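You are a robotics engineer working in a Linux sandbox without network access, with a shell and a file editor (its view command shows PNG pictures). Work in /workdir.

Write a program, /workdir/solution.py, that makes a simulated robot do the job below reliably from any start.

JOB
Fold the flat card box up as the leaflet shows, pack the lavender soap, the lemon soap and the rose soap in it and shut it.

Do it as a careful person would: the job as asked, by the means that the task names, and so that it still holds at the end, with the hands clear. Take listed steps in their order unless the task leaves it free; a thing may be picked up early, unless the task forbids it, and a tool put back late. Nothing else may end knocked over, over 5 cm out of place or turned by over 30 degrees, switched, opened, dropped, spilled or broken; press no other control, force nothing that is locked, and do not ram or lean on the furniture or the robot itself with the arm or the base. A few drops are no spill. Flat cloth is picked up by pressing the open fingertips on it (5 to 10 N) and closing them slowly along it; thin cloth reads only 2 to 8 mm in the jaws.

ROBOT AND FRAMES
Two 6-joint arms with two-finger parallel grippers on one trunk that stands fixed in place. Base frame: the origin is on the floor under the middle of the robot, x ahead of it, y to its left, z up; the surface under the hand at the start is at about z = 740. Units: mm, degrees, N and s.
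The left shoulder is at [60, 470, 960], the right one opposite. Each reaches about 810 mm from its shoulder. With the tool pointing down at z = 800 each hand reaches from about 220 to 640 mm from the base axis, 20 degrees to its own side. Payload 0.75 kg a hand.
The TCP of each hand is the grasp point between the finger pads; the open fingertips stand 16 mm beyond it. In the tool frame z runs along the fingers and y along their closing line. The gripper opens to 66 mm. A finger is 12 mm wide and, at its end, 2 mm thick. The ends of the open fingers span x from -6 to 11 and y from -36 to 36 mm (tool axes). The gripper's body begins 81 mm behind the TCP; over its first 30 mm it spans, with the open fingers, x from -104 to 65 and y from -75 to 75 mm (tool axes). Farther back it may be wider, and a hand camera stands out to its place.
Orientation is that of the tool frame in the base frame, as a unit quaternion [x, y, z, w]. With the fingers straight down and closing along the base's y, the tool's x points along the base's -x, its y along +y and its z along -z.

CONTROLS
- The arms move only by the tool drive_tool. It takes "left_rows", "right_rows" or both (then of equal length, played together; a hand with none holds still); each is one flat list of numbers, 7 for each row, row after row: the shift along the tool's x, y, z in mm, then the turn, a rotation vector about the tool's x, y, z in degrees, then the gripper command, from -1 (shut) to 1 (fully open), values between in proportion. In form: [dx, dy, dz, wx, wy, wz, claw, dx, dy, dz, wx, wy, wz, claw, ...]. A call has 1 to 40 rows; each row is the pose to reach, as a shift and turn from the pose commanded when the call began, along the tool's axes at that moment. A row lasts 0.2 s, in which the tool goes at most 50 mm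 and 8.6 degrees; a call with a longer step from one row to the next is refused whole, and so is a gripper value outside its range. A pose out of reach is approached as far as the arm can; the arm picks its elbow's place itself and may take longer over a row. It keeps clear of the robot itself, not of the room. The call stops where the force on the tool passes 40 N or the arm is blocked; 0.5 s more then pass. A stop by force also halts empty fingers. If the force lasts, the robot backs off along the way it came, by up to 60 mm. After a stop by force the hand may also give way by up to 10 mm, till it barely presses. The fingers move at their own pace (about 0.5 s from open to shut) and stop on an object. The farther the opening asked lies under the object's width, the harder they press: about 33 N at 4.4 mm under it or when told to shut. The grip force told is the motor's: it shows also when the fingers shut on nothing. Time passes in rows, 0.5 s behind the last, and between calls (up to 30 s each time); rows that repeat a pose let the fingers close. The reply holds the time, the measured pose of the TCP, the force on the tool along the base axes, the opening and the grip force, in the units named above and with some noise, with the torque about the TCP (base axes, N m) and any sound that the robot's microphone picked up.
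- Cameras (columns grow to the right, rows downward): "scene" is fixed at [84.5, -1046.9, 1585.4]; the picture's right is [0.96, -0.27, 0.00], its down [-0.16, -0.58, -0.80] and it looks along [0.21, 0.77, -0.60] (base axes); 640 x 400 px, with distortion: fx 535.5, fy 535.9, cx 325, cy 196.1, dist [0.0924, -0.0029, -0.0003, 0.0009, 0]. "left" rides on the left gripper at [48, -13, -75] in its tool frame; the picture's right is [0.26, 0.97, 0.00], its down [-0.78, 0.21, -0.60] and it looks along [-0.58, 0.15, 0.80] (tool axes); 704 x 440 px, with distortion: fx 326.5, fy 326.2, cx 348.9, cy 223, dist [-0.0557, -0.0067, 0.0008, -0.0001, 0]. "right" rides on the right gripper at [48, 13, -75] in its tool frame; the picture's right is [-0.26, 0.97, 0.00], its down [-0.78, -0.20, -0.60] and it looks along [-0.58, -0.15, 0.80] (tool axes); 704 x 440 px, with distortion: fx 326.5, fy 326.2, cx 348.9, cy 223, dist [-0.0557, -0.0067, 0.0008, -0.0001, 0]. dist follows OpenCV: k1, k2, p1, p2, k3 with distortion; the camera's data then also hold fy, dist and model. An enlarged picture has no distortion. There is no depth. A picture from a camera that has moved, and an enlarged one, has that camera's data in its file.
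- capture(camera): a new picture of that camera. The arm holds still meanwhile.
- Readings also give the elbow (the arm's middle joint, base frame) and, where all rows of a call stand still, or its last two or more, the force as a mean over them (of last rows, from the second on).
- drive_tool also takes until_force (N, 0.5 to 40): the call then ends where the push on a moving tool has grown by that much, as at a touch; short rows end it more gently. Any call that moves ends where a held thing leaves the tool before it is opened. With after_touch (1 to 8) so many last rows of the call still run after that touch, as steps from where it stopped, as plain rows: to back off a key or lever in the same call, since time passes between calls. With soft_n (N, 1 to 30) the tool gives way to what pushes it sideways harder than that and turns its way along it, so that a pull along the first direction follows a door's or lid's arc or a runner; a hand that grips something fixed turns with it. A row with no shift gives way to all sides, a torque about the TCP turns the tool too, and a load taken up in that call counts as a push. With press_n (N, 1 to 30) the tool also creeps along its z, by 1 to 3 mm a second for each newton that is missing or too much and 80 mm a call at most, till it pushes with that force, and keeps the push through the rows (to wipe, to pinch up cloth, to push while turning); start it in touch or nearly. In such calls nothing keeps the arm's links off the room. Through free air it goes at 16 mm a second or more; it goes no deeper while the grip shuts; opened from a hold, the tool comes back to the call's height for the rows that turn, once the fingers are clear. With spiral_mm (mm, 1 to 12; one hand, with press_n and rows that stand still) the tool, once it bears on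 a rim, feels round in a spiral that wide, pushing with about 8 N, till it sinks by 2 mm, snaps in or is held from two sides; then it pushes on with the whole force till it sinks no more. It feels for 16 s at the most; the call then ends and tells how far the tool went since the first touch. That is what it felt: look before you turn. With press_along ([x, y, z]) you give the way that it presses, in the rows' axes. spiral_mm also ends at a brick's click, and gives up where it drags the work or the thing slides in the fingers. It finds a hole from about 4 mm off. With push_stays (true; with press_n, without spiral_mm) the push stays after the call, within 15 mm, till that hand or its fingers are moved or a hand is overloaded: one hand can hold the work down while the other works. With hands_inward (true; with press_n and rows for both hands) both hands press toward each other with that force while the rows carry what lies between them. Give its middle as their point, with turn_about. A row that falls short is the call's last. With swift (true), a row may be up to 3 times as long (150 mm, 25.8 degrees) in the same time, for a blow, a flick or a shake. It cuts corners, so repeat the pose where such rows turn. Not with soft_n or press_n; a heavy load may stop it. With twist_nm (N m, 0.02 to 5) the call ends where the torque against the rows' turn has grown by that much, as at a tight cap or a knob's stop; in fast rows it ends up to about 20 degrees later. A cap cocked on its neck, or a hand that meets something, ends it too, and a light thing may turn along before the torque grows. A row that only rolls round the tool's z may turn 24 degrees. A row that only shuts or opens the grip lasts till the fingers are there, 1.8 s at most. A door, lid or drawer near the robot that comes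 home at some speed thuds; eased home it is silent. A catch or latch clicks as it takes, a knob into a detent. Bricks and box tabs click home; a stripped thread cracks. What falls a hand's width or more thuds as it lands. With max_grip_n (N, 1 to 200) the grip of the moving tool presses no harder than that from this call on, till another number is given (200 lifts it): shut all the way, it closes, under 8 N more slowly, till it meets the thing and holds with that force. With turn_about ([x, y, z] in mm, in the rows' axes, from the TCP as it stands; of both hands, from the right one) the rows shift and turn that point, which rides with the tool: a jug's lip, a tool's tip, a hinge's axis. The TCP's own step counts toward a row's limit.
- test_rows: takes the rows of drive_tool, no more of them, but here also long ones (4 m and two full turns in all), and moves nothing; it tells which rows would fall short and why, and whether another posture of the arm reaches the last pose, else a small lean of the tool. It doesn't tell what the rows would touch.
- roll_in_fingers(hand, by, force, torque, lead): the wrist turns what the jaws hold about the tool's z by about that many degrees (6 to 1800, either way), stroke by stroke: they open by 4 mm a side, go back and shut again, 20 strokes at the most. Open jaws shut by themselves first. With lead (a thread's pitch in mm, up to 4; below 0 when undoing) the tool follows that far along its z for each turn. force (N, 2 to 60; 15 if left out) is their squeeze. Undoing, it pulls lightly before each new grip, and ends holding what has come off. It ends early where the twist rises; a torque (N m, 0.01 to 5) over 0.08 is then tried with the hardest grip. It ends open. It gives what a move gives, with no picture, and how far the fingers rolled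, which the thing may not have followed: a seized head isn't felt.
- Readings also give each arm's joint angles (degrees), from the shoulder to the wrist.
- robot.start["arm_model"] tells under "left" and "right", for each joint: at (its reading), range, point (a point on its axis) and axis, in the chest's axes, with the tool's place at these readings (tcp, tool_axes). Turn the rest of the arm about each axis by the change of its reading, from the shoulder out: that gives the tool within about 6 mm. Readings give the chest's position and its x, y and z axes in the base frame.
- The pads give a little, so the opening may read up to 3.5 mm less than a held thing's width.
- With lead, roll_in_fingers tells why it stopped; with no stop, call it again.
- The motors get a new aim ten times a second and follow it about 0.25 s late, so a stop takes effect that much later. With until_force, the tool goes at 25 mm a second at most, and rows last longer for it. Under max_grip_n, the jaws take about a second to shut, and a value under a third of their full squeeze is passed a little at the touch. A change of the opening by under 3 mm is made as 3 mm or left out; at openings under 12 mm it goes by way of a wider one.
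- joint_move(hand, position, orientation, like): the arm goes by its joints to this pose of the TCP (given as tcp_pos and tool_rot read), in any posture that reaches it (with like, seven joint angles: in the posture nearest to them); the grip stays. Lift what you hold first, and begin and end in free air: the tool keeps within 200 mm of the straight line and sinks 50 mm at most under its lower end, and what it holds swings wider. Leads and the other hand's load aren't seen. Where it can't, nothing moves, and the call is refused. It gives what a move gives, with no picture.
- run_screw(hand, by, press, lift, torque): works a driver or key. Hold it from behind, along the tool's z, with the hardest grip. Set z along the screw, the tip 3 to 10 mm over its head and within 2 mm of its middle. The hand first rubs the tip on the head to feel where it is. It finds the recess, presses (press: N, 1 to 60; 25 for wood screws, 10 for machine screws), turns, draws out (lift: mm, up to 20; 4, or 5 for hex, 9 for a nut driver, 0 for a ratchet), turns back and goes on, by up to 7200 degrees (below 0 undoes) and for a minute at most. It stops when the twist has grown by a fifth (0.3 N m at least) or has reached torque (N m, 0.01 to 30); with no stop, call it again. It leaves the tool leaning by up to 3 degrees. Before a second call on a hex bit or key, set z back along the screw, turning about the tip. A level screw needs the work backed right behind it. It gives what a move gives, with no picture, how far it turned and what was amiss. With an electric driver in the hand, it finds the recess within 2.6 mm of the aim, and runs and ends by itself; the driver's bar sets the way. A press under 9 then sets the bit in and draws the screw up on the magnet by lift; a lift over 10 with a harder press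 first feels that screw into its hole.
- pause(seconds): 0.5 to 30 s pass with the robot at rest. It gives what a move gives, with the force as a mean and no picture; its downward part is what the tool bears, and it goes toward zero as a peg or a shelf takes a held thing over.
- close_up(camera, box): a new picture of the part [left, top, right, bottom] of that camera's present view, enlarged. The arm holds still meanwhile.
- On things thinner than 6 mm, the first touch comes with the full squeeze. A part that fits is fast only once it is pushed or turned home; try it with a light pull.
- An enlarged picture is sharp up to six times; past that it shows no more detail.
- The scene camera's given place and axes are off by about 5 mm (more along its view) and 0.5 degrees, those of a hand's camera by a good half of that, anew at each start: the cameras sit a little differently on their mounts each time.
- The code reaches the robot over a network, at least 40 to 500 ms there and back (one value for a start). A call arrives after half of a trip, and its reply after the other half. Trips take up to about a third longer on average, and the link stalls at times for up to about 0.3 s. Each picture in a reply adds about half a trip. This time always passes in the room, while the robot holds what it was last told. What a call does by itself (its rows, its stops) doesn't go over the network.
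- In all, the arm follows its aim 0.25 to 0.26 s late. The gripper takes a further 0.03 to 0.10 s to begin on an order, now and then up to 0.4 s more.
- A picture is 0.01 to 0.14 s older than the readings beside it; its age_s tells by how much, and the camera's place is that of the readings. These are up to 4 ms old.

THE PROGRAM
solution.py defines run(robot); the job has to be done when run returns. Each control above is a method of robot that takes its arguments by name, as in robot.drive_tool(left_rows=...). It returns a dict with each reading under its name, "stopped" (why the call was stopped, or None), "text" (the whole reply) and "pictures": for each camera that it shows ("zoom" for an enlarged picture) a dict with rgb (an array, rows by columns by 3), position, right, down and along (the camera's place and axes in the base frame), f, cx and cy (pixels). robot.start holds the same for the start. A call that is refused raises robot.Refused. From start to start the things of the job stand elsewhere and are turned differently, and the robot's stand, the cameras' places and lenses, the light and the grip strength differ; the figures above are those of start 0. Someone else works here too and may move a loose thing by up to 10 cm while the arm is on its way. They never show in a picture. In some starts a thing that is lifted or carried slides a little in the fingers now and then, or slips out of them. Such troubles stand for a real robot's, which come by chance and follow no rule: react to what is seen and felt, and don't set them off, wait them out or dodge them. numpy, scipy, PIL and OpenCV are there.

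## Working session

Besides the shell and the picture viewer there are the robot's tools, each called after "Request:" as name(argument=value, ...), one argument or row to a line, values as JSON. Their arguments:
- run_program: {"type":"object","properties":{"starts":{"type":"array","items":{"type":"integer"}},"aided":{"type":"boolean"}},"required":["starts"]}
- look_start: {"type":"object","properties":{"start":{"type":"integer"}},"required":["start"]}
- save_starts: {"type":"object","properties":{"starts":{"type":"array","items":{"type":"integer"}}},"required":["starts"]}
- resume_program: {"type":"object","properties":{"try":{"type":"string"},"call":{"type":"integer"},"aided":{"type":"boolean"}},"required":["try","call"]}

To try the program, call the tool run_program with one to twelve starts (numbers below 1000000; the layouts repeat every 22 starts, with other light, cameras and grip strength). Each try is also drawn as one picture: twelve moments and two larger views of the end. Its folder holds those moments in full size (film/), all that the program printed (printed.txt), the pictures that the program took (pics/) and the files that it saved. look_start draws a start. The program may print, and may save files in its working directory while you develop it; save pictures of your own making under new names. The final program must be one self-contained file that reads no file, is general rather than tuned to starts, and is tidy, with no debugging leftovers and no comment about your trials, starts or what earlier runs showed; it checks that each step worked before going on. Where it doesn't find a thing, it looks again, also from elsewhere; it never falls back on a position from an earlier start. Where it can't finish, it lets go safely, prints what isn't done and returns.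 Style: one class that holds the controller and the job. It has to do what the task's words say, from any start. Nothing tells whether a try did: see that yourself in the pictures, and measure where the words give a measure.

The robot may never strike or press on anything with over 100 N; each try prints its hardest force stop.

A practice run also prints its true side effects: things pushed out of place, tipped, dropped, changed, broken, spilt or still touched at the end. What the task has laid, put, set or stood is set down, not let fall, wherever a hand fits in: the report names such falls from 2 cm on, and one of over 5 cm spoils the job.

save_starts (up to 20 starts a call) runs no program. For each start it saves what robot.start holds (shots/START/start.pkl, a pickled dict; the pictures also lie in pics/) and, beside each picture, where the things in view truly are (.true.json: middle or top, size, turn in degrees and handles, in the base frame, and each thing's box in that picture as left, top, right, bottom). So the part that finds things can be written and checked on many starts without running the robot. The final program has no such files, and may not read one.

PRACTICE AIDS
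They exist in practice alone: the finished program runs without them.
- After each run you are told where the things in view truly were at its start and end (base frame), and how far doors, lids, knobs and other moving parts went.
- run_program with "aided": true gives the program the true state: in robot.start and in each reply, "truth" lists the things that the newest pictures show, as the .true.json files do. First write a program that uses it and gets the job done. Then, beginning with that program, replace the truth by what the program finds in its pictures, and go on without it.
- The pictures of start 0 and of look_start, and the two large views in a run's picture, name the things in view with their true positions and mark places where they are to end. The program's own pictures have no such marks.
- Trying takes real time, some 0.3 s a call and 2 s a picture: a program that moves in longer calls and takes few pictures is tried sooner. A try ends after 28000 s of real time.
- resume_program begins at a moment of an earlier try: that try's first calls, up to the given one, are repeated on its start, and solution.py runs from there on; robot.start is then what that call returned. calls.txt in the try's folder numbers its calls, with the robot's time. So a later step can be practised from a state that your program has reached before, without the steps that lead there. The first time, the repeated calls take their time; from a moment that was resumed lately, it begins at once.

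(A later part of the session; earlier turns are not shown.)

Request:
run_program(
  starts=[220,223,225,227,228,229,230,231,233,234,235,237],
)

```text
start 220: the program ran to its end; ended at 975 s after 330 calls; force stops 0; side effects: none; picture: runs/089_start220/film.png
truly, at the start (base frame, mm): flat card box middle [330.0, -50.0, 741.0], turned -180.0 degrees; lavender soap middle [237.0, 271.0, 761.0], turned -80.0 degrees; flat card box inside top [330.0, -52.0, 743.0], turned -180.0 degrees; lemon soap middle [316.0, 281.0, 761.0], turned -85.0 degrees; rose soap middle [396.0, 290.0, 761.0], turned -79.0 degrees; soap board middle [316.0, 281.0, 745.0], turned -83.0 degrees; flat card box front wall middle [330.0, 70.0, 741.0], turned to -0.0 degrees (shut 90.0, open 0.0); flat card box left side middle [446.0, -50.0, 741.0], turned to 0.0 degrees (shut 90.0, open 0.0); flat card box wall top middle [330.0, 98.0, 741.0], turned to -0.0 degrees (shut 90.0, open 0.0); flat card box left front ear middle [446.0, 72.0, 741.0], turned to -0.0 degrees (shut 90.0, open 0.0); flat card box inner wall middle [330.0, 125.0, 741.0], turned to 0.0 degrees (shut 90.0, open 0.0); flat card box right side middle [214.0, -50.0, 741.0], turned to 0.0 degrees (shut 90.0, open 0.0); flat card box back wall middle [330.0, -171.0, 741.0], turned to -0.0 degrees (shut 90.0, open 0.0); flat card box right front ear middle [214.0, 72.0, 741.0], turned to -0.0 degrees (shut 90.0, open 0.0); flat card box left back ear middle [445.0, -171.0, 741.0], turned to 0.0 degrees (shut 90.0, open 0.0); flat card box right back ear middle [215.0, -171.0, 741.0], turned to 0.0 degrees (shut 90.0, open 0.0)
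truly, at the end (base frame, mm): flat card box middle [358.0, -25.0, 741.0], turned 179.0 degrees; lavender soap middle [322.0, -69.0, 754.0], turned 90.0 degrees; flat card box inside top [358.0, -27.0, 743.0], turned 179.0 degrees; lemon soap middle [390.0, -66.0, 754.0], turned -92.0 degrees; rose soap middle [355.0, 13.0, 754.0], turned 0.0 degrees; soap board middle [316.0, 281.0, 745.0], turned -83.0 degrees; flat card box back wall middle [357.0, -123.0, 766.0], turned to 87.4 degrees (shut 90.0, open 0.0); flat card box right back ear middle [292.0, -118.0, 765.0], turned to 89.4 degrees (shut 90.0, open 0.0); flat card box left back ear middle [421.0, -120.0, 765.0], turned to 89.4 degrees (shut 90.0, open 0.0)
truly, parts that move: flat card box front wall turns from 90 (shut) to 0 (open) degrees: -0 at the start, -0.1 to 90.7 on the way, 89.5 at the end; flat card box left side turns from 90 (shut) to 0 (open) degrees: 0 at the start, 0 to 155.7 on the way, 90.1 at the end; flat card box wall top turns from 90 (shut) to 0 (open) degrees: -0 at the start, -0 to 98.6 on the way, 81.6 at the end; flat card box left front ear turns from 90 (shut) to 0 (open) degrees: -0 at the start, -60.9 to 152.2 on the way, 89.6 at the end; flat card box inner wall turns from 90 (shut) to 0 (open) degrees: 0 at the start, 0 to 110 on the way, 97.4 at the end; flat card box right side turns from 90 (shut) to 0 (open) degrees: 0 at the start, 0 to 156.4 on the way, 90.2 at the end; flat card box back wall turns from 90 (shut) to 0 (open) degrees: -0 at the start, -0.8 to 90.5 on the way, 87.4 at the end; flat card box right front ear turns from 90 (shut) to 0 (open) degrees: -0 at the start, -59.9 to 153.3 on the way, 89.6 at the end
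The box is folded, packed and shut.

start 223: the program ran to its end; ended at 929 s after 326 calls; force stops 0; side effects: none; picture: runs/089_start223/film.png
truly, at the start (base frame, mm): flat card box middle [330.0, 0.0, 741.0], turned -180.0 degrees; lavender soap middle [235.0, 309.0, 761.0], turned -81.0 degrees; flat card box inside top [330.0, -2.0, 743.0], turned -180.0 degrees; lemon soap middle [315.0, 317.0, 761.0], turned -86.0 degrees; rose soap middle [394.0, 325.0, 761.0], turned -80.0 degrees; flat card box right side middle [214.0, 0.0, 741.0], turned to 0.0 degrees (shut 90.0, open 0.0); flat card box front wall middle [330.0, 120.0, 741.0], turned to -0.0 degrees (shut 90.0, open 0.0); flat card box right front ear middle [214.0, 122.0, 741.0], turned to -0.0 degrees (shut 90.0, open 0.0); flat card box wall top middle [330.0, 148.0, 741.0], turned to -0.0 degrees (shut 90.0, open 0.0); flat card box inner wall middle [330.0, 175.0, 741.0], turned to 0.0 degrees (shut 90.0, open 0.0); flat card box left side middle [446.0, 0.0, 741.0], turned to 0.0 degrees (shut 90.0, open 0.0); flat card box back wall middle [330.0, -121.0, 741.0], turned to -0.0 degrees (shut 90.0, open 0.0); flat card box right back ear middle [215.0, -121.0, 741.0], turned to 0.0 degrees (shut 90.0, open 0.0); flat card box left front ear middle [446.0, 122.0, 741.0], turned to -0.0 degrees (shut 90.0, open 0.0); flat card box left back ear middle [445.0, -121.0, 741.0], turned to 0.0 degrees (shut 90.0, open 0.0); soap board middle [315.0, 317.0, 745.0], turned -84.0 degrees
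truly, at the end (base frame, mm): flat card box middle [351.0, -23.0, 741.0], turned -179.0 degrees; lavender soap middle [315.0, -67.0, 754.0], turned 95.0 degrees; flat card box inside top [351.0, -25.0, 743.0], turned -179.0 degrees; lemon soap middle [381.0, -66.0, 754.0], turned -90.0 degrees; rose soap middle [348.0, 16.0, 754.0], turned -179.0 degrees; soap board middle [315.0, 317.0, 745.0], turned -84.0 degrees; flat card box back wall middle [352.0, -121.0, 766.0], turned to 87.4 degrees (shut 90.0, open 0.0); flat card box right back ear middle [288.0, -117.0, 765.0], turned to 89.4 degrees (shut 90.0, open 0.0); flat card box left back ear middle [417.0, -116.0, 766.0], turned to 89.4 degrees (shut 90.0, open 0.0)
truly, parts that move: flat card box right side turns from 90 (shut) to 0 (open) degrees: 0 at the start, 0 to 156.2 on the way, 90 at the end; flat card box front wall turns from 90 (shut) to 0 (open) degrees: -0 at the start, -0.1 to 90.7 on the way, 89.5 at the end; flat card box right front ear turns from 90 (shut) to 0 (open) degrees: -0 at the start, -63.7 to 151.3 on the way, 89.6 at the end; flat card box wall top turns from 90 (shut) to 0 (open) degrees: -0 at the start, -0.6 to 97.9 on the way, 82.2 at the end; flat card box inner wall turns from 90 (shut) to 0 (open) degrees: 0 at the start, 0 to 108.9 on the way, 96.9 at the end; flat card box left side turns from 90 (shut) to 0 (open) degrees: 0 at the start, 0 to 149.2 on the way, 89.4 at the end; flat card box back wall turns from 90 (shut) to 0 (open) degrees: -0 at the start, -1.4 to 90.5 on the way, 87.4 at the end; flat card box right back ear turns from 90 (shut) to 0 (open) degrees: 0 at the start, -59.6 to 152.6 on the way, 89.4 at the end
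The box is folded, packed and shut.

start 225: the program ran to its end; ended at 974 s after 333 calls; force stops 0; side effects: none; picture: runs/089_start225/film.png
truly, at the start (base frame, mm): flat card box middle [330.0, 0.0, 741.0], turned -180.0 degrees; lavender soap middle [249.0, 334.0, 761.0], turned -95.0 degrees; flat card box inside top [330.0, -2.0, 743.0], turned -180.0 degrees; lemon soap middle [329.0, 324.0, 761.0], turned -100.0 degrees; rose soap middle [408.0, 313.0, 761.0], turned -94.0 degrees; flat card box right side middle [214.0, 0.0, 741.0], turned to 0.0 degrees (shut 90.0, open 0.0); flat card box back wall middle [330.0, -121.0, 741.0], turned to -0.0 degrees (shut 90.0, open 0.0); flat card box right back ear middle [215.0, -121.0, 741.0], turned to 0.0 degrees (shut 90.0, open 0.0); flat card box front wall middle [330.0, 120.0, 741.0], turned to -0.0 degrees (shut 90.0, open 0.0); flat card box right front ear middle [214.0, 122.0, 741.0], turned to -0.0 degrees (shut 90.0, open 0.0); flat card box left side middle [446.0, 0.0, 741.0], turned to 0.0 degrees (shut 90.0, open 0.0); flat card box wall top middle [330.0, 148.0, 741.0], turned to -0.0 degrees (shut 90.0, open 0.0); flat card box inner wall middle [330.0, 175.0, 741.0], turned to 0.0 degrees (shut 90.0, open 0.0); flat card box left back ear middle [445.0, -121.0, 741.0], turned to 0.0 degrees (shut 90.0, open 0.0); flat card box left front ear middle [446.0, 122.0, 741.0], turned to -0.0 degrees (shut 90.0, open 0.0); flat card box lid middle [330.0, -237.0, 741.0], turned to 0.0 degrees (shut 90.0, open 0.0)
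truly, at the end (base frame, mm): flat card box middle [359.0, -22.0, 741.0], turned 178.0 degrees; lavender soap middle [320.0, -65.0, 754.0], turned -90.0 degrees; flat card box inside top [359.0, -24.0, 743.0], turned 178.0 degrees; lemon soap middle [389.0, -65.0, 754.0], turned -92.0 degrees; rose soap middle [355.0, 18.0, 754.0], turned -180.0 degrees; soap board middle [329.0, 324.0, 745.0], turned -98.0 degrees; flat card box back wall middle [356.0, -120.0, 766.0], turned to 87.6 degrees (shut 90.0, open 0.0); flat card box right back ear middle [291.0, -114.0, 765.0], turned to 89.5 degrees (shut 90.0, open 0.0); flat card box left back ear middle [421.0, -117.0, 766.0], turned to 89.8 degrees (shut 90.0, open 0.0)
truly, parts that move: flat card box right side turns from 90 (shut) to 0 (open) degrees: 0 at the start, 0 to 156.1 on the way, 90.1 at the end; flat card box back wall turns from 90 (shut) to 0 (open) degrees: -0 at the start, -0.7 to 90.5 on the way, 87.6 at the end; flat card box right back ear turns from 90 (shut) to 0 (open) degrees: 0 at the start, -59.8 to 153 on the way, 89.5 at the end; flat card box front wall turns from 90 (shut) to 0 (open) degrees: -0 at the start, -0.7 to 91 on the way, 89.5 at the end; flat card box right front ear turns from 90 (shut) to 0 (open) degrees: -0 at the start, -63.5 to 149.4 on the way, 89.6 at the end; flat card box left side turns from 90 (shut) to 0 (open) degrees: 0 at the start, 0 to 142.7 on the way, 89.2 at the end; flat card box wall top turns from 90 (shut) to 0 (open) degrees: -0 at the start, -0.5 to 98.1 on the way, 82 at the end; flat card box inner wall turns from 90 (shut) to 0 (open) degrees: 0 at the start, 0 to 109.6 on the way, 97.1 at the end
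The box is folded, packed and shut.

start 227: the program ran to its end; ended at 1368 s after 514 calls; force stops 4, the hardest at 40 N; side effects: none; picture: runs/089_start227/film.png
truly, at the start (base frame, mm): flat card box middle [269.0, -198.0, 741.0], turned 135.0 degrees; lavender soap middle [454.0, 103.0, 761.0], turned -137.0 degrees; flat card box inside top [267.0, -199.0, 743.0], turned 135.0 degrees; lemon soap middle [505.0, 42.0, 761.0], turned -142.0 degrees; rose soap middle [556.0, -20.0, 761.0], turned -136.0 degrees; card box leaflet middle [468.0, -540.0, 873.0], turned -139.0 degrees; flat card box left side middle [350.0, -280.0, 741.0], turned to 0.0 degrees (shut 90.0, open 0.0); flat card box left front ear middle [437.0, -193.0, 741.0], turned to -0.0 degrees (shut 90.0, open 0.0); flat card box left back ear middle [265.0, -365.0, 741.0], turned to 0.0 degrees (shut 90.0, open 0.0); flat card box front wall middle [354.0, -113.0, 741.0], turned to -0.0 degrees (shut 90.0, open 0.0); flat card box wall top middle [373.0, -93.0, 741.0], turned to -0.0 degrees (shut 90.0, open 0.0); flat card box inner wall middle [392.0, -74.0, 741.0], turned to 0.0 degrees (shut 90.0, open 0.0); flat card box back wall middle [183.0, -284.0, 741.0], turned to -0.0 degrees (shut 90.0, open 0.0); flat card box left lid wing middle [174.0, -442.0, 741.0], turned to 0.0 degrees (shut 90.0, open 0.0); flat card box right side middle [187.0, -116.0, 741.0], turned to 0.0 degrees (shut 90.0, open 0.0); flat card box right front ear middle [273.0, -30.0, 741.0], turned to -0.0 degrees (shut 90.0, open 0.0)
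truly, at the end (base frame, mm): flat card box middle [333.0, -78.0, 741.0], turned -179.0 degrees; lavender soap middle [364.0, -121.0, 754.0], turned -90.0 degrees; flat card box inside top [333.0, -80.0, 743.0], turned -179.0 degrees; lemon soap middle [299.0, -122.0, 754.0], turned 90.0 degrees; rose soap middle [326.0, -42.0, 754.0], turned -177.0 degrees; card box leaflet middle [468.0, -540.0, 873.0], turned -139.0 degrees; flat card box back wall middle [335.0, -176.0, 766.0], turned to 87.3 degrees (shut 90.0, open 0.0); flat card box left back ear middle [399.0, -170.0, 765.0], turned to 89.4 degrees (shut 90.0, open 0.0); flat card box right back ear middle [270.0, -173.0, 766.0], turned to 89.4 degrees (shut 90.0, open 0.0); flat card box lid middle [333.0, -85.0, 790.0], turned to 92.6 degrees (shut 90.0, open 0.0)
truly, parts that move: flat card box left side turns from 90 (shut) to 0 (open) degrees: 0 at the start, 0 to 156.4 on the way, 90.2 at the end; flat card box left front ear turns from 90 (shut) to 0 (open) degrees: -0 at the start, -59.5 to 149.2 on the way, 89.6 at the end; flat card box left back ear turns from 90 (shut) to 0 (open) degrees: 0 at the start, -64.2 to 152.3 on the way, 89.4 at the end; flat card box front wall turns from 90 (shut) to 0 (open) degrees: -0 at the start, -3.4 to 90.6 on the way, 89.5 at the end; flat card box wall top turns from 90 (shut) to 0 (open) degrees: -0 at the start, -0.7 to 98.4 on the way, 81.4 at the end; flat card box inner wall turns from 90 (shut) to 0 (open) degrees: 0 at the start, -0.1 to 110.1 on the way, 97.6 at the end; flat card box back wall turns from 90 (shut) to 0 (open) degrees: -0 at the start, -1.2 to 90.5 on the way, 87.3 at the end; flat card box left lid wing turns from 90 (shut)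 to 0 (open) degrees: 0 at the start, 0 to 147.2 on the way, 88 at the end
Trouble: the side- has come to only -2 degrees
Trouble: stopped in row 2 (left hand): the force on the tool passed its limit at 40 N (the readings are from after the stop); the commanded pose is now the measured one
Trouble: stopped in row 4 (left hand): the force on the tool passed its limit at 40 N (the readings are from after the stop); the commanded pose is now the measured one
Trouble: stopped in row 3 (left hand): the force on the tool passed its limit at 40 N (the readings are from after the stop); the commanded pose is now the measured one
Trouble: stopped in row 2 (right hand): the force on the tool passed its limit at 40 N (the readings are from after the stop); the commanded pose is now the measured one
Trouble: there is no place for the box where the hands can work on it
The box is folded, packed and shut.

start 228: the program ran to its end; ended at 1043 s after 334 calls; force stops 0; side effects: none; picture: runs/089_start228/film.png
truly, at the start (base frame, mm): flat card box middle [339.0, -127.0, 741.0], turned 135.0 degrees; lavender soap middle [520.0, 178.0, 761.0], turned -129.0 degrees; flat card box inside top [338.0, -129.0, 743.0], turned 135.0 degrees; lemon soap middle [579.0, 124.0, 761.0], turned -134.0 degrees; rose soap middle [639.0, 71.0, 761.0], turned -128.0 degrees; flat card box right front ear middle [344.0, 41.0, 741.0], turned to -0.0 degrees (shut 90.0, open 0.0); soap board middle [579.0, 124.0, 745.0], turned -132.0 degrees; flat card box inner wall middle [463.0, -4.0, 741.0], turned to 0.0 degrees (shut 90.0, open 0.0); flat card box wall top middle [444.0, -23.0, 741.0], turned to -0.0 degrees (shut 90.0, open 0.0); flat card box right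 side middle [257.0, -46.0, 741.0], turned to 0.0 degrees (shut 90.0, open 0.0); flat card box front wall middle [425.0, -42.0, 741.0], turned to -0.0 degrees (shut 90.0, open 0.0); flat card box right back ear middle [173.0, -131.0, 741.0], turned to 0.0 degrees (shut 90.0, open 0.0); flat card box back wall middle [254.0, -213.0, 741.0], turned to -0.0 degrees (shut 90.0, open 0.0); flat card box left side middle [421.0, -209.0, 741.0], turned to 0.0 degrees (shut 90.0, open 0.0); flat card box left back ear middle [336.0, -294.0, 741.0], turned to 0.0 degrees (shut 90.0, open 0.0); flat card box lid middle [172.0, -295.0, 741.0], turned to 0.0 degrees (shut 90.0, open 0.0)
truly, at the end (base frame, mm): flat card box middle [371.0, -40.0, 741.0], turned -177.0 degrees; lavender soap middle [335.0, -86.0, 754.0], turned -88.0 degrees; flat card box inside top [371.0, -42.0, 743.0], turned -177.0 degrees; lemon soap middle [404.0, -87.0, 754.0], turned -90.0 degrees; rose soap middle [369.0, -1.0, 754.0], turned 4.0 degrees; card box leaflet middle [584.0, -437.0, 873.0], turned -123.0 degrees; flat card box right back ear middle [312.0, -137.0, 765.0], turned to 89.5 degrees (shut 90.0, open 0.0); flat card box back wall middle [376.0, -138.0, 766.0], turned to 87.4 degrees (shut 90.0, open 0.0); flat card box left back ear middle [440.0, -130.0, 765.0], turned to 89.4 degrees (shut 90.0, open 0.0)
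truly, parts that move: flat card box right front ear turns from 90 (shut) to 0 (open) degrees: -0 at the start, -60.8 to 152.2 on the way, 89.6 at the end; flat card box inner wall turns from 90 (shut) to 0 (open) degrees: 0 at the start, 0 to 109.5 on the way, 95.9 at the end; flat card box wall top turns from 90 (shut) to 0 (open) degrees: -0 at the start, -0.7 to 98.6 on the way, 83.1 at the end; flat card box right side turns from 90 (shut) to 0 (open) degrees: 0 at the start, 0 to 156 on the way, 91.2 at the end; flat card box front wall turns from 90 (shut) to 0 (open) degrees: -0 at the start, -0.2 to 90.6 on the way, 89.4 at the end; flat card box right back ear turns from 90 (shut) to 0 (open) degrees: 0 at the start, -63.1 to 152.1 on the way, 89.5 at the end; flat card box back wall turns from 90 (shut) to 0 (open) degrees: -0 at the start, -0.8 to 90.5 on the way, 87.4 at the end; flat card box left side turns from 90 (shut) to 0 (open) degrees: 0 at the start, 0 to 158.7 on the way, 90.4 at the end
The box is folded, packed and shut.

start 229: the program ran to its end; ended at 948 s after 348 calls; force stops 0; side effects: none; picture: runs/089_start229/film.png
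truly, at the start (base frame, mm): flat card box middle [339.0, -127.0, 741.0], turned 135.0 degrees; lavender soap middle [513.0, 165.0, 761.0], turned -127.0 degrees; flat card box inside top [338.0, -129.0, 743.0], turned 135.0 degrees; lemon soap middle [575.0, 114.0, 761.0], turned -132.0 degrees; rose soap middle [636.0, 63.0, 761.0], turned -126.0 degrees; flat card box back wall middle [254.0, -213.0, 741.0], turned to -0.0 degrees (shut 90.0, open 0.0); flat card box left side middle [421.0, -209.0, 741.0], turned to 0.0 degrees (shut 90.0, open 0.0); flat card box left back ear middle [336.0, -294.0, 741.0], turned to 0.0 degrees (shut 90.0, open 0.0); flat card box right side middle [257.0, -46.0, 741.0], turned to 0.0 degrees (shut 90.0, open 0.0); flat card box right back ear middle [173.0, -131.0, 741.0], turned to 0.0 degrees (shut 90.0, open 0.0); flat card box right front ear middle [344.0, 41.0, 741.0], turned to -0.0 degrees (shut 90.0, open 0.0); flat card box front wall middle [425.0, -42.0, 741.0], turned to -0.0 degrees (shut 90.0, open 0.0); flat card box lid middle [172.0, -294.0, 741.0], turned to 0.0 degrees (shut 90.0, open 0.0); flat card box wall top middle [444.0, -23.0, 741.0], turned to -0.0 degrees (shut 90.0, open 0.0); flat card box left front ear middle [508.0, -122.0, 741.0], turned to -0.0 degrees (shut 90.0, open 0.0); flat card box left lid wing middle [245.0, -372.0, 741.0], turned to 0.0 degrees (shut 90.0, open 0.0)
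truly, at the end (base frame, mm): flat card box middle [378.0, -42.0, 741.0], turned -180.0 degrees; lavender soap middle [337.0, -83.0, 754.0], turned -90.0 degrees; flat card box inside top [378.0, -44.0, 743.0], turned -180.0 degrees; lemon soap middle [410.0, -83.0, 754.0], turned -89.0 degrees; rose soap middle [378.0, -3.0, 754.0], turned -178.0 degrees; card box leaflet middle [656.0, -427.0, 873.0], turned -138.0 degrees; flat card box back wall middle [379.0, -140.0, 766.0], turned to 87.4 degrees (shut 90.0, open 0.0); flat card box right back ear middle [315.0, -136.0, 765.0], turned to 89.4 degrees (shut 90.0, open 0.0); flat card box left back ear middle [444.0, -135.0, 766.0], turned to 89.4 degrees (shut 90.0, open 0.0)
truly, parts that move: flat card box back wall turns from 90 (shut) to 0 (open) degrees: -0 at the start, -0.7 to 90.5 on the way, 87.4 at the end; flat card box left side turns from 90 (shut) to 0 (open) degrees: 0 at the start, 0 to 156.1 on the way, 89.8 at the end; flat card box left back ear turns from 90 (shut) to 0 (open) degrees: 0 at the start, -62.8 to 152.4 on the way, 89.4 at the end; flat card box right side turns from 90 (shut) to 0 (open) degrees: 0 at the start, 0 to 158.1 on the way, 90.5 at the end; flat card box right back ear turns from 90 (shut) to 0 (open) degrees: 0 at the start, -69.5 to 154.6 on the way, 89.4 at the end; flat card box right front ear turns from 90 (shut) to 0 (open) degrees: -0 at the start, -69.5 to 154.6 on the way, 89.6 at the end; flat card box front wall turns from 90 (shut) to 0 (open) degrees: -0 at the start, -3 to 90.7 on the way, 89.5 at the end; flat card box lid turns from 90 (shut) to 0 (open) degrees: 0 at the start, -4.8 to 93 on the way, 93 at the end
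The box is folded, packed and shut.

start 230: the program ran to its end; ended at 1150 s after 376 calls; force stops 0; side effects: none; picture: runs/089_start230/film.png
truly, at the start (base frame, mm): flat card box middle [269.0, -198.0, 741.0], turned 135.0 degrees; lavender soap middle [430.0, 106.0, 761.0], turned -126.0 degrees; flat card box inside top [267.0, -199.0, 743.0], turned 135.0 degrees; lemon soap middle [492.0, 56.0, 761.0], turned -131.0 degrees; rose soap middle [555.0, 6.0, 761.0], turned -125.0 degrees; flat card box right front ear middle [273.0, -30.0, 741.0], turned to -0.0 degrees (shut 90.0, open 0.0); soap board middle [492.0, 56.0, 745.0], turned -129.0 degrees; flat card box inner wall middle [392.0, -74.0, 741.0], turned to 0.0 degrees (shut 90.0, open 0.0); flat card box left side middle [350.0, -280.0, 741.0], turned to 0.0 degrees (shut 90.0, open 0.0); flat card box left front ear middle [437.0, -193.0, 741.0], turned to -0.0 degrees (shut 90.0, open 0.0); flat card box wall top middle [373.0, -93.0, 741.0], turned to -0.0 degrees (shut 90.0, open 0.0); flat card box front wall middle [354.0, -113.0, 741.0], turned to -0.0 degrees (shut 90.0, open 0.0); flat card box left back ear middle [265.0, -365.0, 741.0], turned to 0.0 degrees (shut 90.0, open 0.0); flat card box back wall middle [183.0, -284.0, 741.0], turned to -0.0 degrees (shut 90.0, open 0.0); flat card box right side middle [187.0, -116.0, 741.0], turned to 0.0 degrees (shut 90.0, open 0.0); card box leaflet middle [542.0, -486.0, 873.0], turned -140.0 degrees
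truly, at the end (base frame, mm): flat card box middle [347.0, -81.0, 741.0], turned 180.0 degrees; lavender soap middle [378.0, -131.0, 754.0], turned -91.0 degrees; flat card box inside top [347.0, -83.0, 743.0], turned 180.0 degrees; lemon soap middle [311.0, -122.0, 754.0], turned 90.0 degrees; rose soap middle [346.0, -41.0, 754.0], turned -3.0 degrees; card box leaflet middle [542.0, -486.0, 873.0], turned -140.0 degrees; flat card box back wall middle [346.0, -179.0, 766.0], turned to 87.4 degrees (shut 90.0, open 0.0); flat card box left back ear middle [410.0, -175.0, 765.0], turned to 89.5 degrees (shut 90.0, open 0.0); flat card box right back ear middle [282.0, -175.0, 766.0], turned to 89.4 degrees (shut 90.0, open 0.0); flat card box lid middle [347.0, -89.0, 788.0], turned to 93.3 degrees (shut 90.0, open 0.0)
truly, parts that move: flat card box right front ear turns from 90 (shut) to 0 (open) degrees: -0 at the start, -56.6 to 147.8 on the way, 89.6 at the end; flat card box inner wall turns from 90 (shut) to 0 (open) degrees: 0 at the start, 0 to 109.4 on the way, 96.6 at the end; flat card box left side turns from 90 (shut) to 0 (open) degrees: 0 at the start, 0 to 158.5 on the way, 91.4 at the end; flat card box left front ear turns from 90 (shut) to 0 (open) degrees: -0 at the start, -71.1 to 152 on the way, 89.6 at the end; flat card box wall top turns from 90 (shut) to 0 (open) degrees: -0 at the start, -0.8 to 98.5 on the way, 82.5 at the end; flat card box front wall turns from 90 (shut) to 0 (open) degrees: -0 at the start, -1.3 to 90.6 on the way, 89.5 at the end; flat card box left back ear turns from 90 (shut) to 0 (open) degrees: 0 at the start, -71 to 153.4 on the way, 89.5 at the end; flat card box back wall turns from 90 (shut) to 0 (open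) degrees: -0 at the start, -0.8 to 90.5 on the way, 87.4 at the end
The box is folded, packed and shut.

start 231: the program ran to its end; ended at 909 s after 269 calls; force stops 1, the hardest at 40 N; side effects: soap box front is still touched; soap box inner is still touched; soap box right dust is still touched; picture: runs/089_start231/film.png
truly, at the start (base frame, mm): flat card box middle [269.0, -198.0, 741.0], turned 135.0 degrees; lavender soap middle [443.0, 120.0, 761.0], turned -128.0 degrees; lemon soap middle [504.0, 68.0, 761.0], turned -133.0 degrees; rose soap middle [564.0, 16.0, 761.0], turned -127.0 degrees; flat card box left side middle [350.0, -280.0, 741.0], turned to 0.0 degrees (shut 90.0, open 0.0); flat card box left front ear middle [437.0, -193.0, 741.0], turned to -0.0 degrees (shut 90.0, open 0.0); flat card box front wall middle [354.0, -113.0, 741.0], turned to -0.0 degrees (shut 90.0, open 0.0); flat card box wall top middle [373.0, -93.0, 741.0], turned to -0.0 degrees (shut 90.0, open 0.0); flat card box inner wall middle [392.0, -74.0, 741.0], turned to 0.0 degrees (shut 90.0, open 0.0); flat card box left back ear middle [265.0, -365.0, 741.0], turned to 0.0 degrees (shut 90.0, open 0.0); flat card box back wall middle [183.0, -284.0, 741.0], turned to -0.0 degrees (shut 90.0, open 0.0); flat card box right front ear middle [273.0, -30.0, 741.0], turned to -0.0 degrees (shut 90.0, open 0.0); flat card box right side middle [187.0, -116.0, 741.0], turned to 0.0 degrees (shut 90.0, open 0.0); soap board middle [504.0, 68.0, 745.0], turned -131.0 degrees; card box leaflet middle [589.0, -416.0, 873.0], turned -126.0 degrees; flat card box left lid wing middle [174.0, -442.0, 741.0], turned to 0.0 degrees (shut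 90.0, open 0.0)
truly, at the end (base frame, mm): flat card box middle [333.0, 395.0, 965.0], turned 170.0 degrees; lavender soap middle [443.0, 120.0, 761.0], turned -128.0 degrees; lemon soap middle [504.0, 68.0, 761.0], turned -133.0 degrees; rose soap middle [564.0, 16.0, 761.0], turned -127.0 degrees; flat card box wall top middle [336.0, 440.0, 1066.0], turned to 72.1 degrees (shut 90.0, open 0.0); flat card box front wall middle [340.0, 456.0, 1047.0], turned to 83.4 degrees (shut 90.0, open 0.0); flat card box inner wall middle [336.0, 430.0, 1042.0], turned to 57.8 degrees (shut 90.0, open 0.0); flat card box right front ear middle [278.0, 463.0, 1040.0], turned to 89.2 degrees (shut 90.0, open 0.0); flat card box left front ear middle [401.0, 441.0, 1046.0], turned to 89.2 degrees (shut 90.0, open 0.0); flat card box right side middle [239.0, 396.0, 979.0], turned to 89.5 degrees (shut 90.0, open 0.0); flat card box left side middle [419.0, 364.0, 988.0], turned to 89.8 degrees (shut 90.0, open 0.0); flat card box left back ear middle [383.0, 297.0, 927.0], turned to 88.9 degrees (shut 90.0, open 0.0); flat card box right back ear middle [253.0, 313.0, 915.0], turned to 69.7 degrees (shut 90.0, open 0.0); flat card box back wall middle [320.0, 303.0, 888.0], turned to 1.3 degrees (shut 90.0, open 0.0); card box leaflet middle [589.0, -416.0, 873.0], turned -126.0 degrees; flat card box lid middle [307.0, 211.0, 819.0], turned to 1.6 degrees (shut 90.0, open 0.0)
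truly, parts that move: flat card box left side turns from 90 (shut) to 0 (open) degrees: 0 at the start, 0 to 155 on the way, 89.8 at the end; flat card box left front ear turns from 90 (shut) to 0 (open) degrees: -0 at the start, -59.5 to 149.1 on the way, 89.2 at the end; flat card box front wall turns from 90 (shut) to 0 (open) degrees: -0 at the start, -2.2 to 90.6 on the way, 83.4 at the end; flat card box wall top turns from 90 (shut) to 0 (open) degrees: -0 at the start, -0.5 to 97.7 on the way, 72.1 at the end; flat card box inner wall turns from 90 (shut) to 0 (open) degrees: 0 at the start, 0 to 70.5 on the way, 57.8 at the end; flat card box left back ear turns from 90 (shut) to 0 (open) degrees: 0 at the start, -59.4 to 153.5 on the way, 88.9 at the end; flat card box back wall turns from 90 (shut) to 0 (open) degrees: -0 at the start, -1.2 to 7.9 on the way, 1.3 at the end; flat card box right front ear turns from 90 (shut) to 0 (open) degrees: -0 at the start, -64.7 to 144 on the way, 89.2 at the end
Trouble: stopped in row 11 (right hand): the force on the tool passed its limit at 40 N (the readings are from after the stop); the commanded pose is now the measured one
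Trouble: the box is not to be seen
Trouble: there is no place for the box where the hands can work on it
Trouble: there is no place for the box where the hands can work on it
Trouble: there is no place for the box where the hands can work on it
Trouble: there is no place for the box where the hands can work on it
Trouble: there is no place for the box where the hands can work on it
Trouble: there is no place for the box where the hands can work on it
Not done: roll the inner wall over and click it home; raise the back wall; fold a wing of the lid; fold a wing of the lid; fold the flap; pack the soaps; shut the lid

start 233: the program ran to its end; ended at 965 s after 347 calls; force stops 0; side effects: none; picture: runs/089_start233/film.png
truly, at the start (base frame, mm): flat card box middle [332.0, -127.0, 741.0], turned 135.0 degrees; lavender soap middle [552.0, 108.0, 761.0], turned -57.0 degrees; flat card box inside top [330.0, -128.0, 743.0], turned 135.0 degrees; lemon soap middle [622.0, 149.0, 761.0], turned -62.0 degrees; rose soap middle [691.0, 189.0, 761.0], turned -56.0 degrees; flat card box back wall middle [246.0, -212.0, 741.0], turned to -0.0 degrees (shut 90.0, open 0.0); flat card box left side middle [413.0, -209.0, 741.0], turned to 0.0 degrees (shut 90.0, open 0.0); flat card box right side middle [250.0, -45.0, 741.0], turned to 0.0 degrees (shut 90.0, open 0.0); flat card box left back ear middle [328.0, -293.0, 741.0], turned to 0.0 degrees (shut 90.0, open 0.0); flat card box front wall middle [417.0, -42.0, 741.0], turned to -0.0 degrees (shut 90.0, open 0.0); flat card box right back ear middle [165.0, -129.0, 741.0], turned to 0.0 degrees (shut 90.0, open 0.0); flat card box wall top middle [437.0, -22.0, 741.0], turned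 to -0.0 degrees (shut 90.0, open 0.0); flat card box left front ear middle [500.0, -122.0, 741.0], turned to -0.0 degrees (shut 90.0, open 0.0); flat card box right front ear middle [337.0, 42.0, 741.0], turned to -0.0 degrees (shut 90.0, open 0.0); flat card box inner wall middle [456.0, -3.0, 741.0], turned to 0.0 degrees (shut 90.0, open 0.0); flat card box lid middle [164.0, -293.0, 741.0], turned to 0.0 degrees (shut 90.0, open 0.0)
truly, at the end (base frame, mm): flat card box middle [364.0, -36.0, 741.0], turned -167.0 degrees; lavender soap middle [339.0, -91.0, 754.0], turned -77.0 degrees; flat card box inside top [364.0, -37.0, 743.0], turned -167.0 degrees; lemon soap middle [404.0, -68.0, 754.0], turned -79.0 degrees; rose soap middle [365.0, 1.0, 754.0], turned 14.0 degrees; card box leaflet middle [606.0, -455.0, 873.0], turned -146.0 degrees; flat card box right back ear middle [321.0, -141.0, 765.0], turned to 89.5 degrees (shut 90.0, open 0.0); flat card box back wall middle [385.0, -131.0, 766.0], turned to 87.4 degrees (shut 90.0, open 0.0)
truly, parts that move: flat card box back wall turns from 90 (shut) to 0 (open) degrees: -0 at the start, -0.2 to 90.5 on the way, 87.4 at the end; flat card box left side turns from 90 (shut) to 0 (open) degrees: 0 at the start, 0 to 157.9 on the way, 90.1 at the end; flat card box right side turns from 90 (shut) to 0 (open) degrees: 0 at the start, 0 to 157.5 on the way, 91.3 at the end; flat card box left back ear turns from 90 (shut) to 0 (open) degrees: 0 at the start, -69 to 152 on the way, 89.4 at the end; flat card box front wall turns from 90 (shut) to 0 (open) degrees: -0 at the start, -0.5 to 90.6 on the way, 89.5 at the end; flat card box right back ear turns from 90 (shut) to 0 (open) degrees: 0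 at the start, -67.4 to 153.6 on the way, 89.5 at the end; flat card box wall top turns from 90 (shut) to 0 (open) degrees: -0 at the start, -0.7 to 98.7 on the way, 81.7 at the end; flat card box left front ear turns from 90 (shut) to 0 (open) degrees: -0 at the start, -69.1 to 147.6 on the way, 89.6 at the end
The box is folded, packed and shut.

start 234: the program ran to its end; ended at 1139 s after 355 calls; force stops 0; side effects: none; picture: runs/089_start234/film.png
truly, at the start (base frame, mm): flat card box middle [330.0, -50.0, 741.0], turned -180.0 degrees; lavender soap middle [221.0, 258.0, 761.0], turned -85.0 degrees; flat card box inside top [330.0, -52.0, 743.0], turned -180.0 degrees; lemon soap middle [301.0, 261.0, 761.0], turned -90.0 degrees; rose soap middle [381.0, 264.0, 761.0], turned -84.0 degrees; flat card box right side middle [214.0, -50.0, 741.0], turned to 0.0 degrees (shut 90.0, open 0.0); soap board middle [301.0, 261.0, 745.0], turned -88.0 degrees; flat card box front wall middle [330.0, 70.0, 741.0], turned to -0.0 degrees (shut 90.0, open 0.0); flat card box right front ear middle [214.0, 72.0, 741.0], turned to -0.0 degrees (shut 90.0, open 0.0); flat card box wall top middle [330.0, 98.0, 741.0], turned to -0.0 degrees (shut 90.0, open 0.0); flat card box inner wall middle [330.0, 125.0, 741.0], turned to 0.0 degrees (shut 90.0, open 0.0); flat card box back wall middle [330.0, -171.0, 741.0], turned to -0.0 degrees (shut 90.0, open 0.0); flat card box left side middle [446.0, -50.0, 741.0], turned to 0.0 degrees (shut 90.0, open 0.0); flat card box right back ear middle [215.0, -171.0, 741.0], turned to 0.0 degrees (shut 90.0, open 0.0); flat card box left front ear middle [446.0, 72.0, 741.0], turned to -0.0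 degrees (shut 90.0, open 0.0); flat card box left back ear middle [445.0, -171.0, 741.0], turned to 0.0 degrees (shut 90.0, open 0.0)
truly, at the end (base frame, mm): flat card box middle [353.0, -24.0, 741.0], turned -170.0 degrees; lavender soap middle [324.0, -69.0, 754.0], turned -80.0 degrees; flat card box inside top [353.0, -25.0, 743.0], turned -170.0 degrees; lemon soap middle [342.0, 16.0, 754.0], turned -172.0 degrees; rose soap middle [391.0, -60.0, 754.0], turned -80.0 degrees; soap board middle [301.0, 261.0, 745.0], turned -88.0 degrees; flat card box right back ear middle [306.0, -127.0, 765.0], turned to 89.5 degrees (shut 90.0, open 0.0); flat card box back wall middle [370.0, -120.0, 766.0], turned to 87.4 degrees (shut 90.0, open 0.0)
truly, parts that move: flat card box right side turns from 90 (shut) to 0 (open) degrees: 0 at the start, 0 to 157.3 on the way, 91.1 at the end; flat card box front wall turns from 90 (shut) to 0 (open) degrees: -0 at the start, -1.7 to 90.6 on the way, 89.5 at the end; flat card box right front ear turns from 90 (shut) to 0 (open) degrees: -0 at the start, -62.8 to 153.2 on the way, 89.6 at the end; flat card box wall top turns from 90 (shut) to 0 (open) degrees: -0 at the start, -0.6 to 98 on the way, 81.1 at the end; flat card box inner wall turns from 90 (shut) to 0 (open) degrees: 0 at the start, 0 to 110.2 on the way, 97.9 at the end; flat card box back wall turns from 90 (shut) to 0 (open) degrees: -0 at the start, -0.4 to 90.5 on the way, 87.4 at the end; flat card box left side turns from 90 (shut) to 0 (open) degrees: 0 at the start, 0 to 155.3 on the way, 90 at the end; flat card box right back ear turns from 90 (shut) to 0 (open) degrees: 0 at the start, -67.1 to 153.1 on the way, 89.5 at the end
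Trouble: there is no place for the box where the hands can work on it
The box is folded, packed and shut.

start 235: the program ran to its end; ended at 983 s after 360 calls; force stops 0; side effects: none; picture: runs/089_start235/film.png
truly, at the start (base frame, mm): flat card box middle [268.0, -198.0, 741.0], turned 135.0 degrees; lavender soap middle [436.0, 122.0, 761.0], turned -138.0 degrees; flat card box inside top [267.0, -199.0, 743.0], turned 135.0 degrees; lemon soap middle [486.0, 60.0, 761.0], turned -143.0 degrees; rose soap middle [536.0, -2.0, 761.0], turned -137.0 degrees; flat card box left side middle [350.0, -280.0, 741.0], turned to 0.0 degrees (shut 90.0, open 0.0); flat card box left front ear middle [437.0, -193.0, 741.0], turned to -0.0 degrees (shut 90.0, open 0.0); card box leaflet middle [545.0, -518.0, 873.0], turned -126.0 degrees; flat card box left back ear middle [265.0, -365.0, 741.0], turned to 0.0 degrees (shut 90.0, open 0.0); flat card box right front ear middle [273.0, -30.0, 741.0], turned to -0.0 degrees (shut 90.0, open 0.0); flat card box front wall middle [354.0, -113.0, 741.0], turned to -0.0 degrees (shut 90.0, open 0.0); flat card box wall top middle [373.0, -93.0, 741.0], turned to -0.0 degrees (shut 90.0, open 0.0); flat card box inner wall middle [392.0, -74.0, 741.0], turned to 0.0 degrees (shut 90.0, open 0.0); flat card box back wall middle [183.0, -284.0, 741.0], turned to -0.0 degrees (shut 90.0, open 0.0); flat card box right side middle [187.0, -116.0, 741.0], turned to 0.0 degrees (shut 90.0, open 0.0); soap board middle [486.0, 60.0, 745.0], turned -141.0 degrees
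truly, at the end (base frame, mm): flat card box middle [338.0, -93.0, 741.0], turned -168.0 degrees; lavender soap middle [379.0, -125.0, 754.0], turned -77.0 degrees; flat card box inside top [338.0, -94.0, 743.0], turned -168.0 degrees; lemon soap middle [311.0, -141.0, 754.0], turned 102.0 degrees; rose soap middle [325.0, -52.0, 754.0], turned -166.0 degrees; card box leaflet middle [545.0, -518.0, 873.0], turned -126.0 degrees; flat card box right back ear middle [295.0, -198.0, 766.0], turned to 89.4 degrees (shut 90.0, open 0.0); flat card box back wall middle [359.0, -188.0, 766.0], turned to 87.4 degrees (shut 90.0, open 0.0); flat card box left back ear middle [421.0, -170.0, 765.0], turned to 89.5 degrees (shut 90.0, open 0.0); flat card box lid middle [340.0, -100.0, 788.0], turned to 93.2 degrees (shut 90.0, open 0.0); flat card box right lid wing middle [255.0, -115.0, 770.0], turned to 91.9 degrees (shut 90.0, open 0.0)
truly, parts that move: flat card box left side turns from 90 (shut) to 0 (open) degrees: 0 at the start, 0 to 156.3 on the way, 91.3 at the end; flat card box left front ear turns from 90 (shut) to 0 (open) degrees: -0 at the start, -58.4 to 151 on the way, 89.6 at the end; flat card box left back ear turns from 90 (shut) to 0 (open) degrees: 0 at the start, -64 to 152.8 on the way, 89.5 at the end; flat card box right front ear turns from 90 (shut) to 0 (open) degrees: -0 at the start, -53.3 to 149.5 on the way, 89.6 at the end; flat card box front wall turns from 90 (shut) to 0 (open) degrees: -0 at the start, -4.3 to 90.6 on the way, 89.5 at the end; flat card box wall top turns from 90 (shut) to 0 (open) degrees: -0 at the start, -0.7 to 98.8 on the way, 82.1 at the end; flat card box inner wall turns from 90 (shut) to 0 (open) degrees: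 0 at the start, 0 to 109.6 on the way, 97 at the end; flat card box back wall turns from 90 (shut) to 0 (open) degrees: -0 at the start, -1.5 to 90.5 on the way, 87.4 at the end
The box is folded, packed and shut.

start 237: the program ran to its end; ended at 1128 s after 406 calls; force stops 0; side effects: none; picture: runs/089_start237/film.png
truly, at the start (base frame, mm): flat card box middle [269.0, -198.0, 741.0], turned 135.0 degrees; lavender soap middle [432.0, 108.0, 761.0], turned -126.0 degrees; flat card box inside top [267.0, -199.0, 743.0], turned 135.0 degrees; lemon soap middle [494.0, 58.0, 761.0], turned -131.0 degrees; rose soap middle [556.0, 7.0, 761.0], turned -125.0 degrees; flat card box right front ear middle [273.0, -30.0, 741.0], turned to -0.0 degrees (shut 90.0, open 0.0); flat card box inner wall middle [392.0, -74.0, 741.0], turned to 0.0 degrees (shut 90.0, open 0.0); soap board middle [494.0, 58.0, 745.0], turned -129.0 degrees; flat card box wall top middle [373.0, -93.0, 741.0], turned to -0.0 degrees (shut 90.0, open 0.0); flat card box left side middle [350.0, -280.0, 741.0], turned to 0.0 degrees (shut 90.0, open 0.0); flat card box front wall middle [354.0, -113.0, 741.0], turned to -0.0 degrees (shut 90.0, open 0.0); flat card box left front ear middle [437.0, -193.0, 741.0], turned to -0.0 degrees (shut 90.0, open 0.0); flat card box left back ear middle [265.0, -365.0, 741.0], turned to 0.0 degrees (shut 90.0, open 0.0); flat card box right side middle [187.0, -116.0, 741.0], turned to 0.0 degrees (shut 90.0, open 0.0); flat card box back wall middle [183.0, -284.0, 741.0], turned to -0.0 degrees (shut 90.0, open 0.0); flat card box left lid wing middle [174.0, -442.0, 741.0], turned to 0.0 degrees (shut 90.0,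 open 0.0)
truly, at the end (base frame, mm): flat card box middle [344.0, -77.0, 741.0], turned -179.0 degrees; lavender soap middle [376.0, -116.0, 754.0], turned -89.0 degrees; flat card box inside top [344.0, -78.0, 743.0], turned -179.0 degrees; lemon soap middle [306.0, -120.0, 754.0], turned -85.0 degrees; rose soap middle [340.0, -35.0, 754.0], turned 1.0 degrees; card box leaflet middle [504.0, -558.0, 873.0], turned -123.0 degrees; flat card box back wall middle [345.0, -174.0, 766.0], turned to 87.4 degrees (shut 90.0, open 0.0); flat card box right back ear middle [281.0, -171.0, 765.0], turned to 89.4 degrees (shut 90.0, open 0.0); flat card box left back ear middle [409.0, -169.0, 765.0], turned to 89.5 degrees (shut 90.0, open 0.0); flat card box lid middle [344.0, -84.0, 788.0], turned to 93.4 degrees (shut 90.0, open 0.0)
truly, parts that move: flat card box right front ear turns from 90 (shut) to 0 (open) degrees: -0 at the start, -66.3 to 149.6 on the way, 89.6 at the end; flat card box inner wall turns from 90 (shut) to 0 (open) degrees: 0 at the start, 0 to 110.5 on the way, 97.5 at the end; flat card box wall top turns from 90 (shut) to 0 (open) degrees: -0 at the start, -0.7 to 98.6 on the way, 81.5 at the end; flat card box left side turns from 90 (shut) to 0 (open) degrees: 0 at the start, 0 to 156.8 on the way, 91.3 at the end; flat card box front wall turns from 90 (shut) to 0 (open) degrees: -0 at the start, -3.7 to 90.6 on the way, 89.5 at the end; flat card box left front ear turns from 90 (shut) to 0 (open) degrees: -0 at the start, -60.7 to 152.7 on the way, 89.6 at the end; flat card box left back ear turns from 90 (shut) to 0 (open) degrees: 0 at the start, -65.7 to 153.4 on the way, 89.5 at the end; flat card box right side turns from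 90 (shut) to 0 (open) degrees: 0 at the start, 0 to 157.1 on the way, 90.1 at the end
Trouble: the side- has come to only 19 degrees
Trouble: the box has left its place
The box is folded, packed and shut.
```

```bash
cd /workdir && ls runs | tail -15 && cmp solution.py sol_088.py && echo same && wc -l solution.py && ls runs/089_start231 runs/089_start231/film && cat runs/089_start231/printed.txt
```

```text
086_start222
086_start226
087_start203
089_start220
089_start223
089_start225
089_start227
089_start228
089_start229
089_start230
089_start231
089_start233
089_start234
089_start235
089_start237
same
1835 solution.py
runs/089_start231:
calls.txt
film
film.png
pics
printed.txt
solution.py

runs/089_start231/film:
00_0s.png
01_33s.png
02_90s.png
03_140s.png
04_222s.png
05_329s.png
06_516s.png
07_615s.png
08_719s.png
09_808s.png
10_859s.png
11_909s.png
Trouble: stopped in row 11 (right hand): the force on the tool passed its limit at 40 N (the readings are from after the stop); the commanded pose is now the measured one
Trouble: the box is not to be seen
Trouble: there is no place for the box where the hands can work on it
Trouble: there is no place for the box where the hands can work on it
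Trouble: there is no place for the box where the hands can work on it
Trouble: there is no place for the box where the hands can work on it
Trouble: there is no place for the box where the hands can work on it
Trouble: there is no place for the box where the hands can work on it
Not done: roll the inner wall over and click it home; raise the back wall; fold a wing of the lid; fold a wing of the lid; fold the flap; pack the soaps; shut the lid
```

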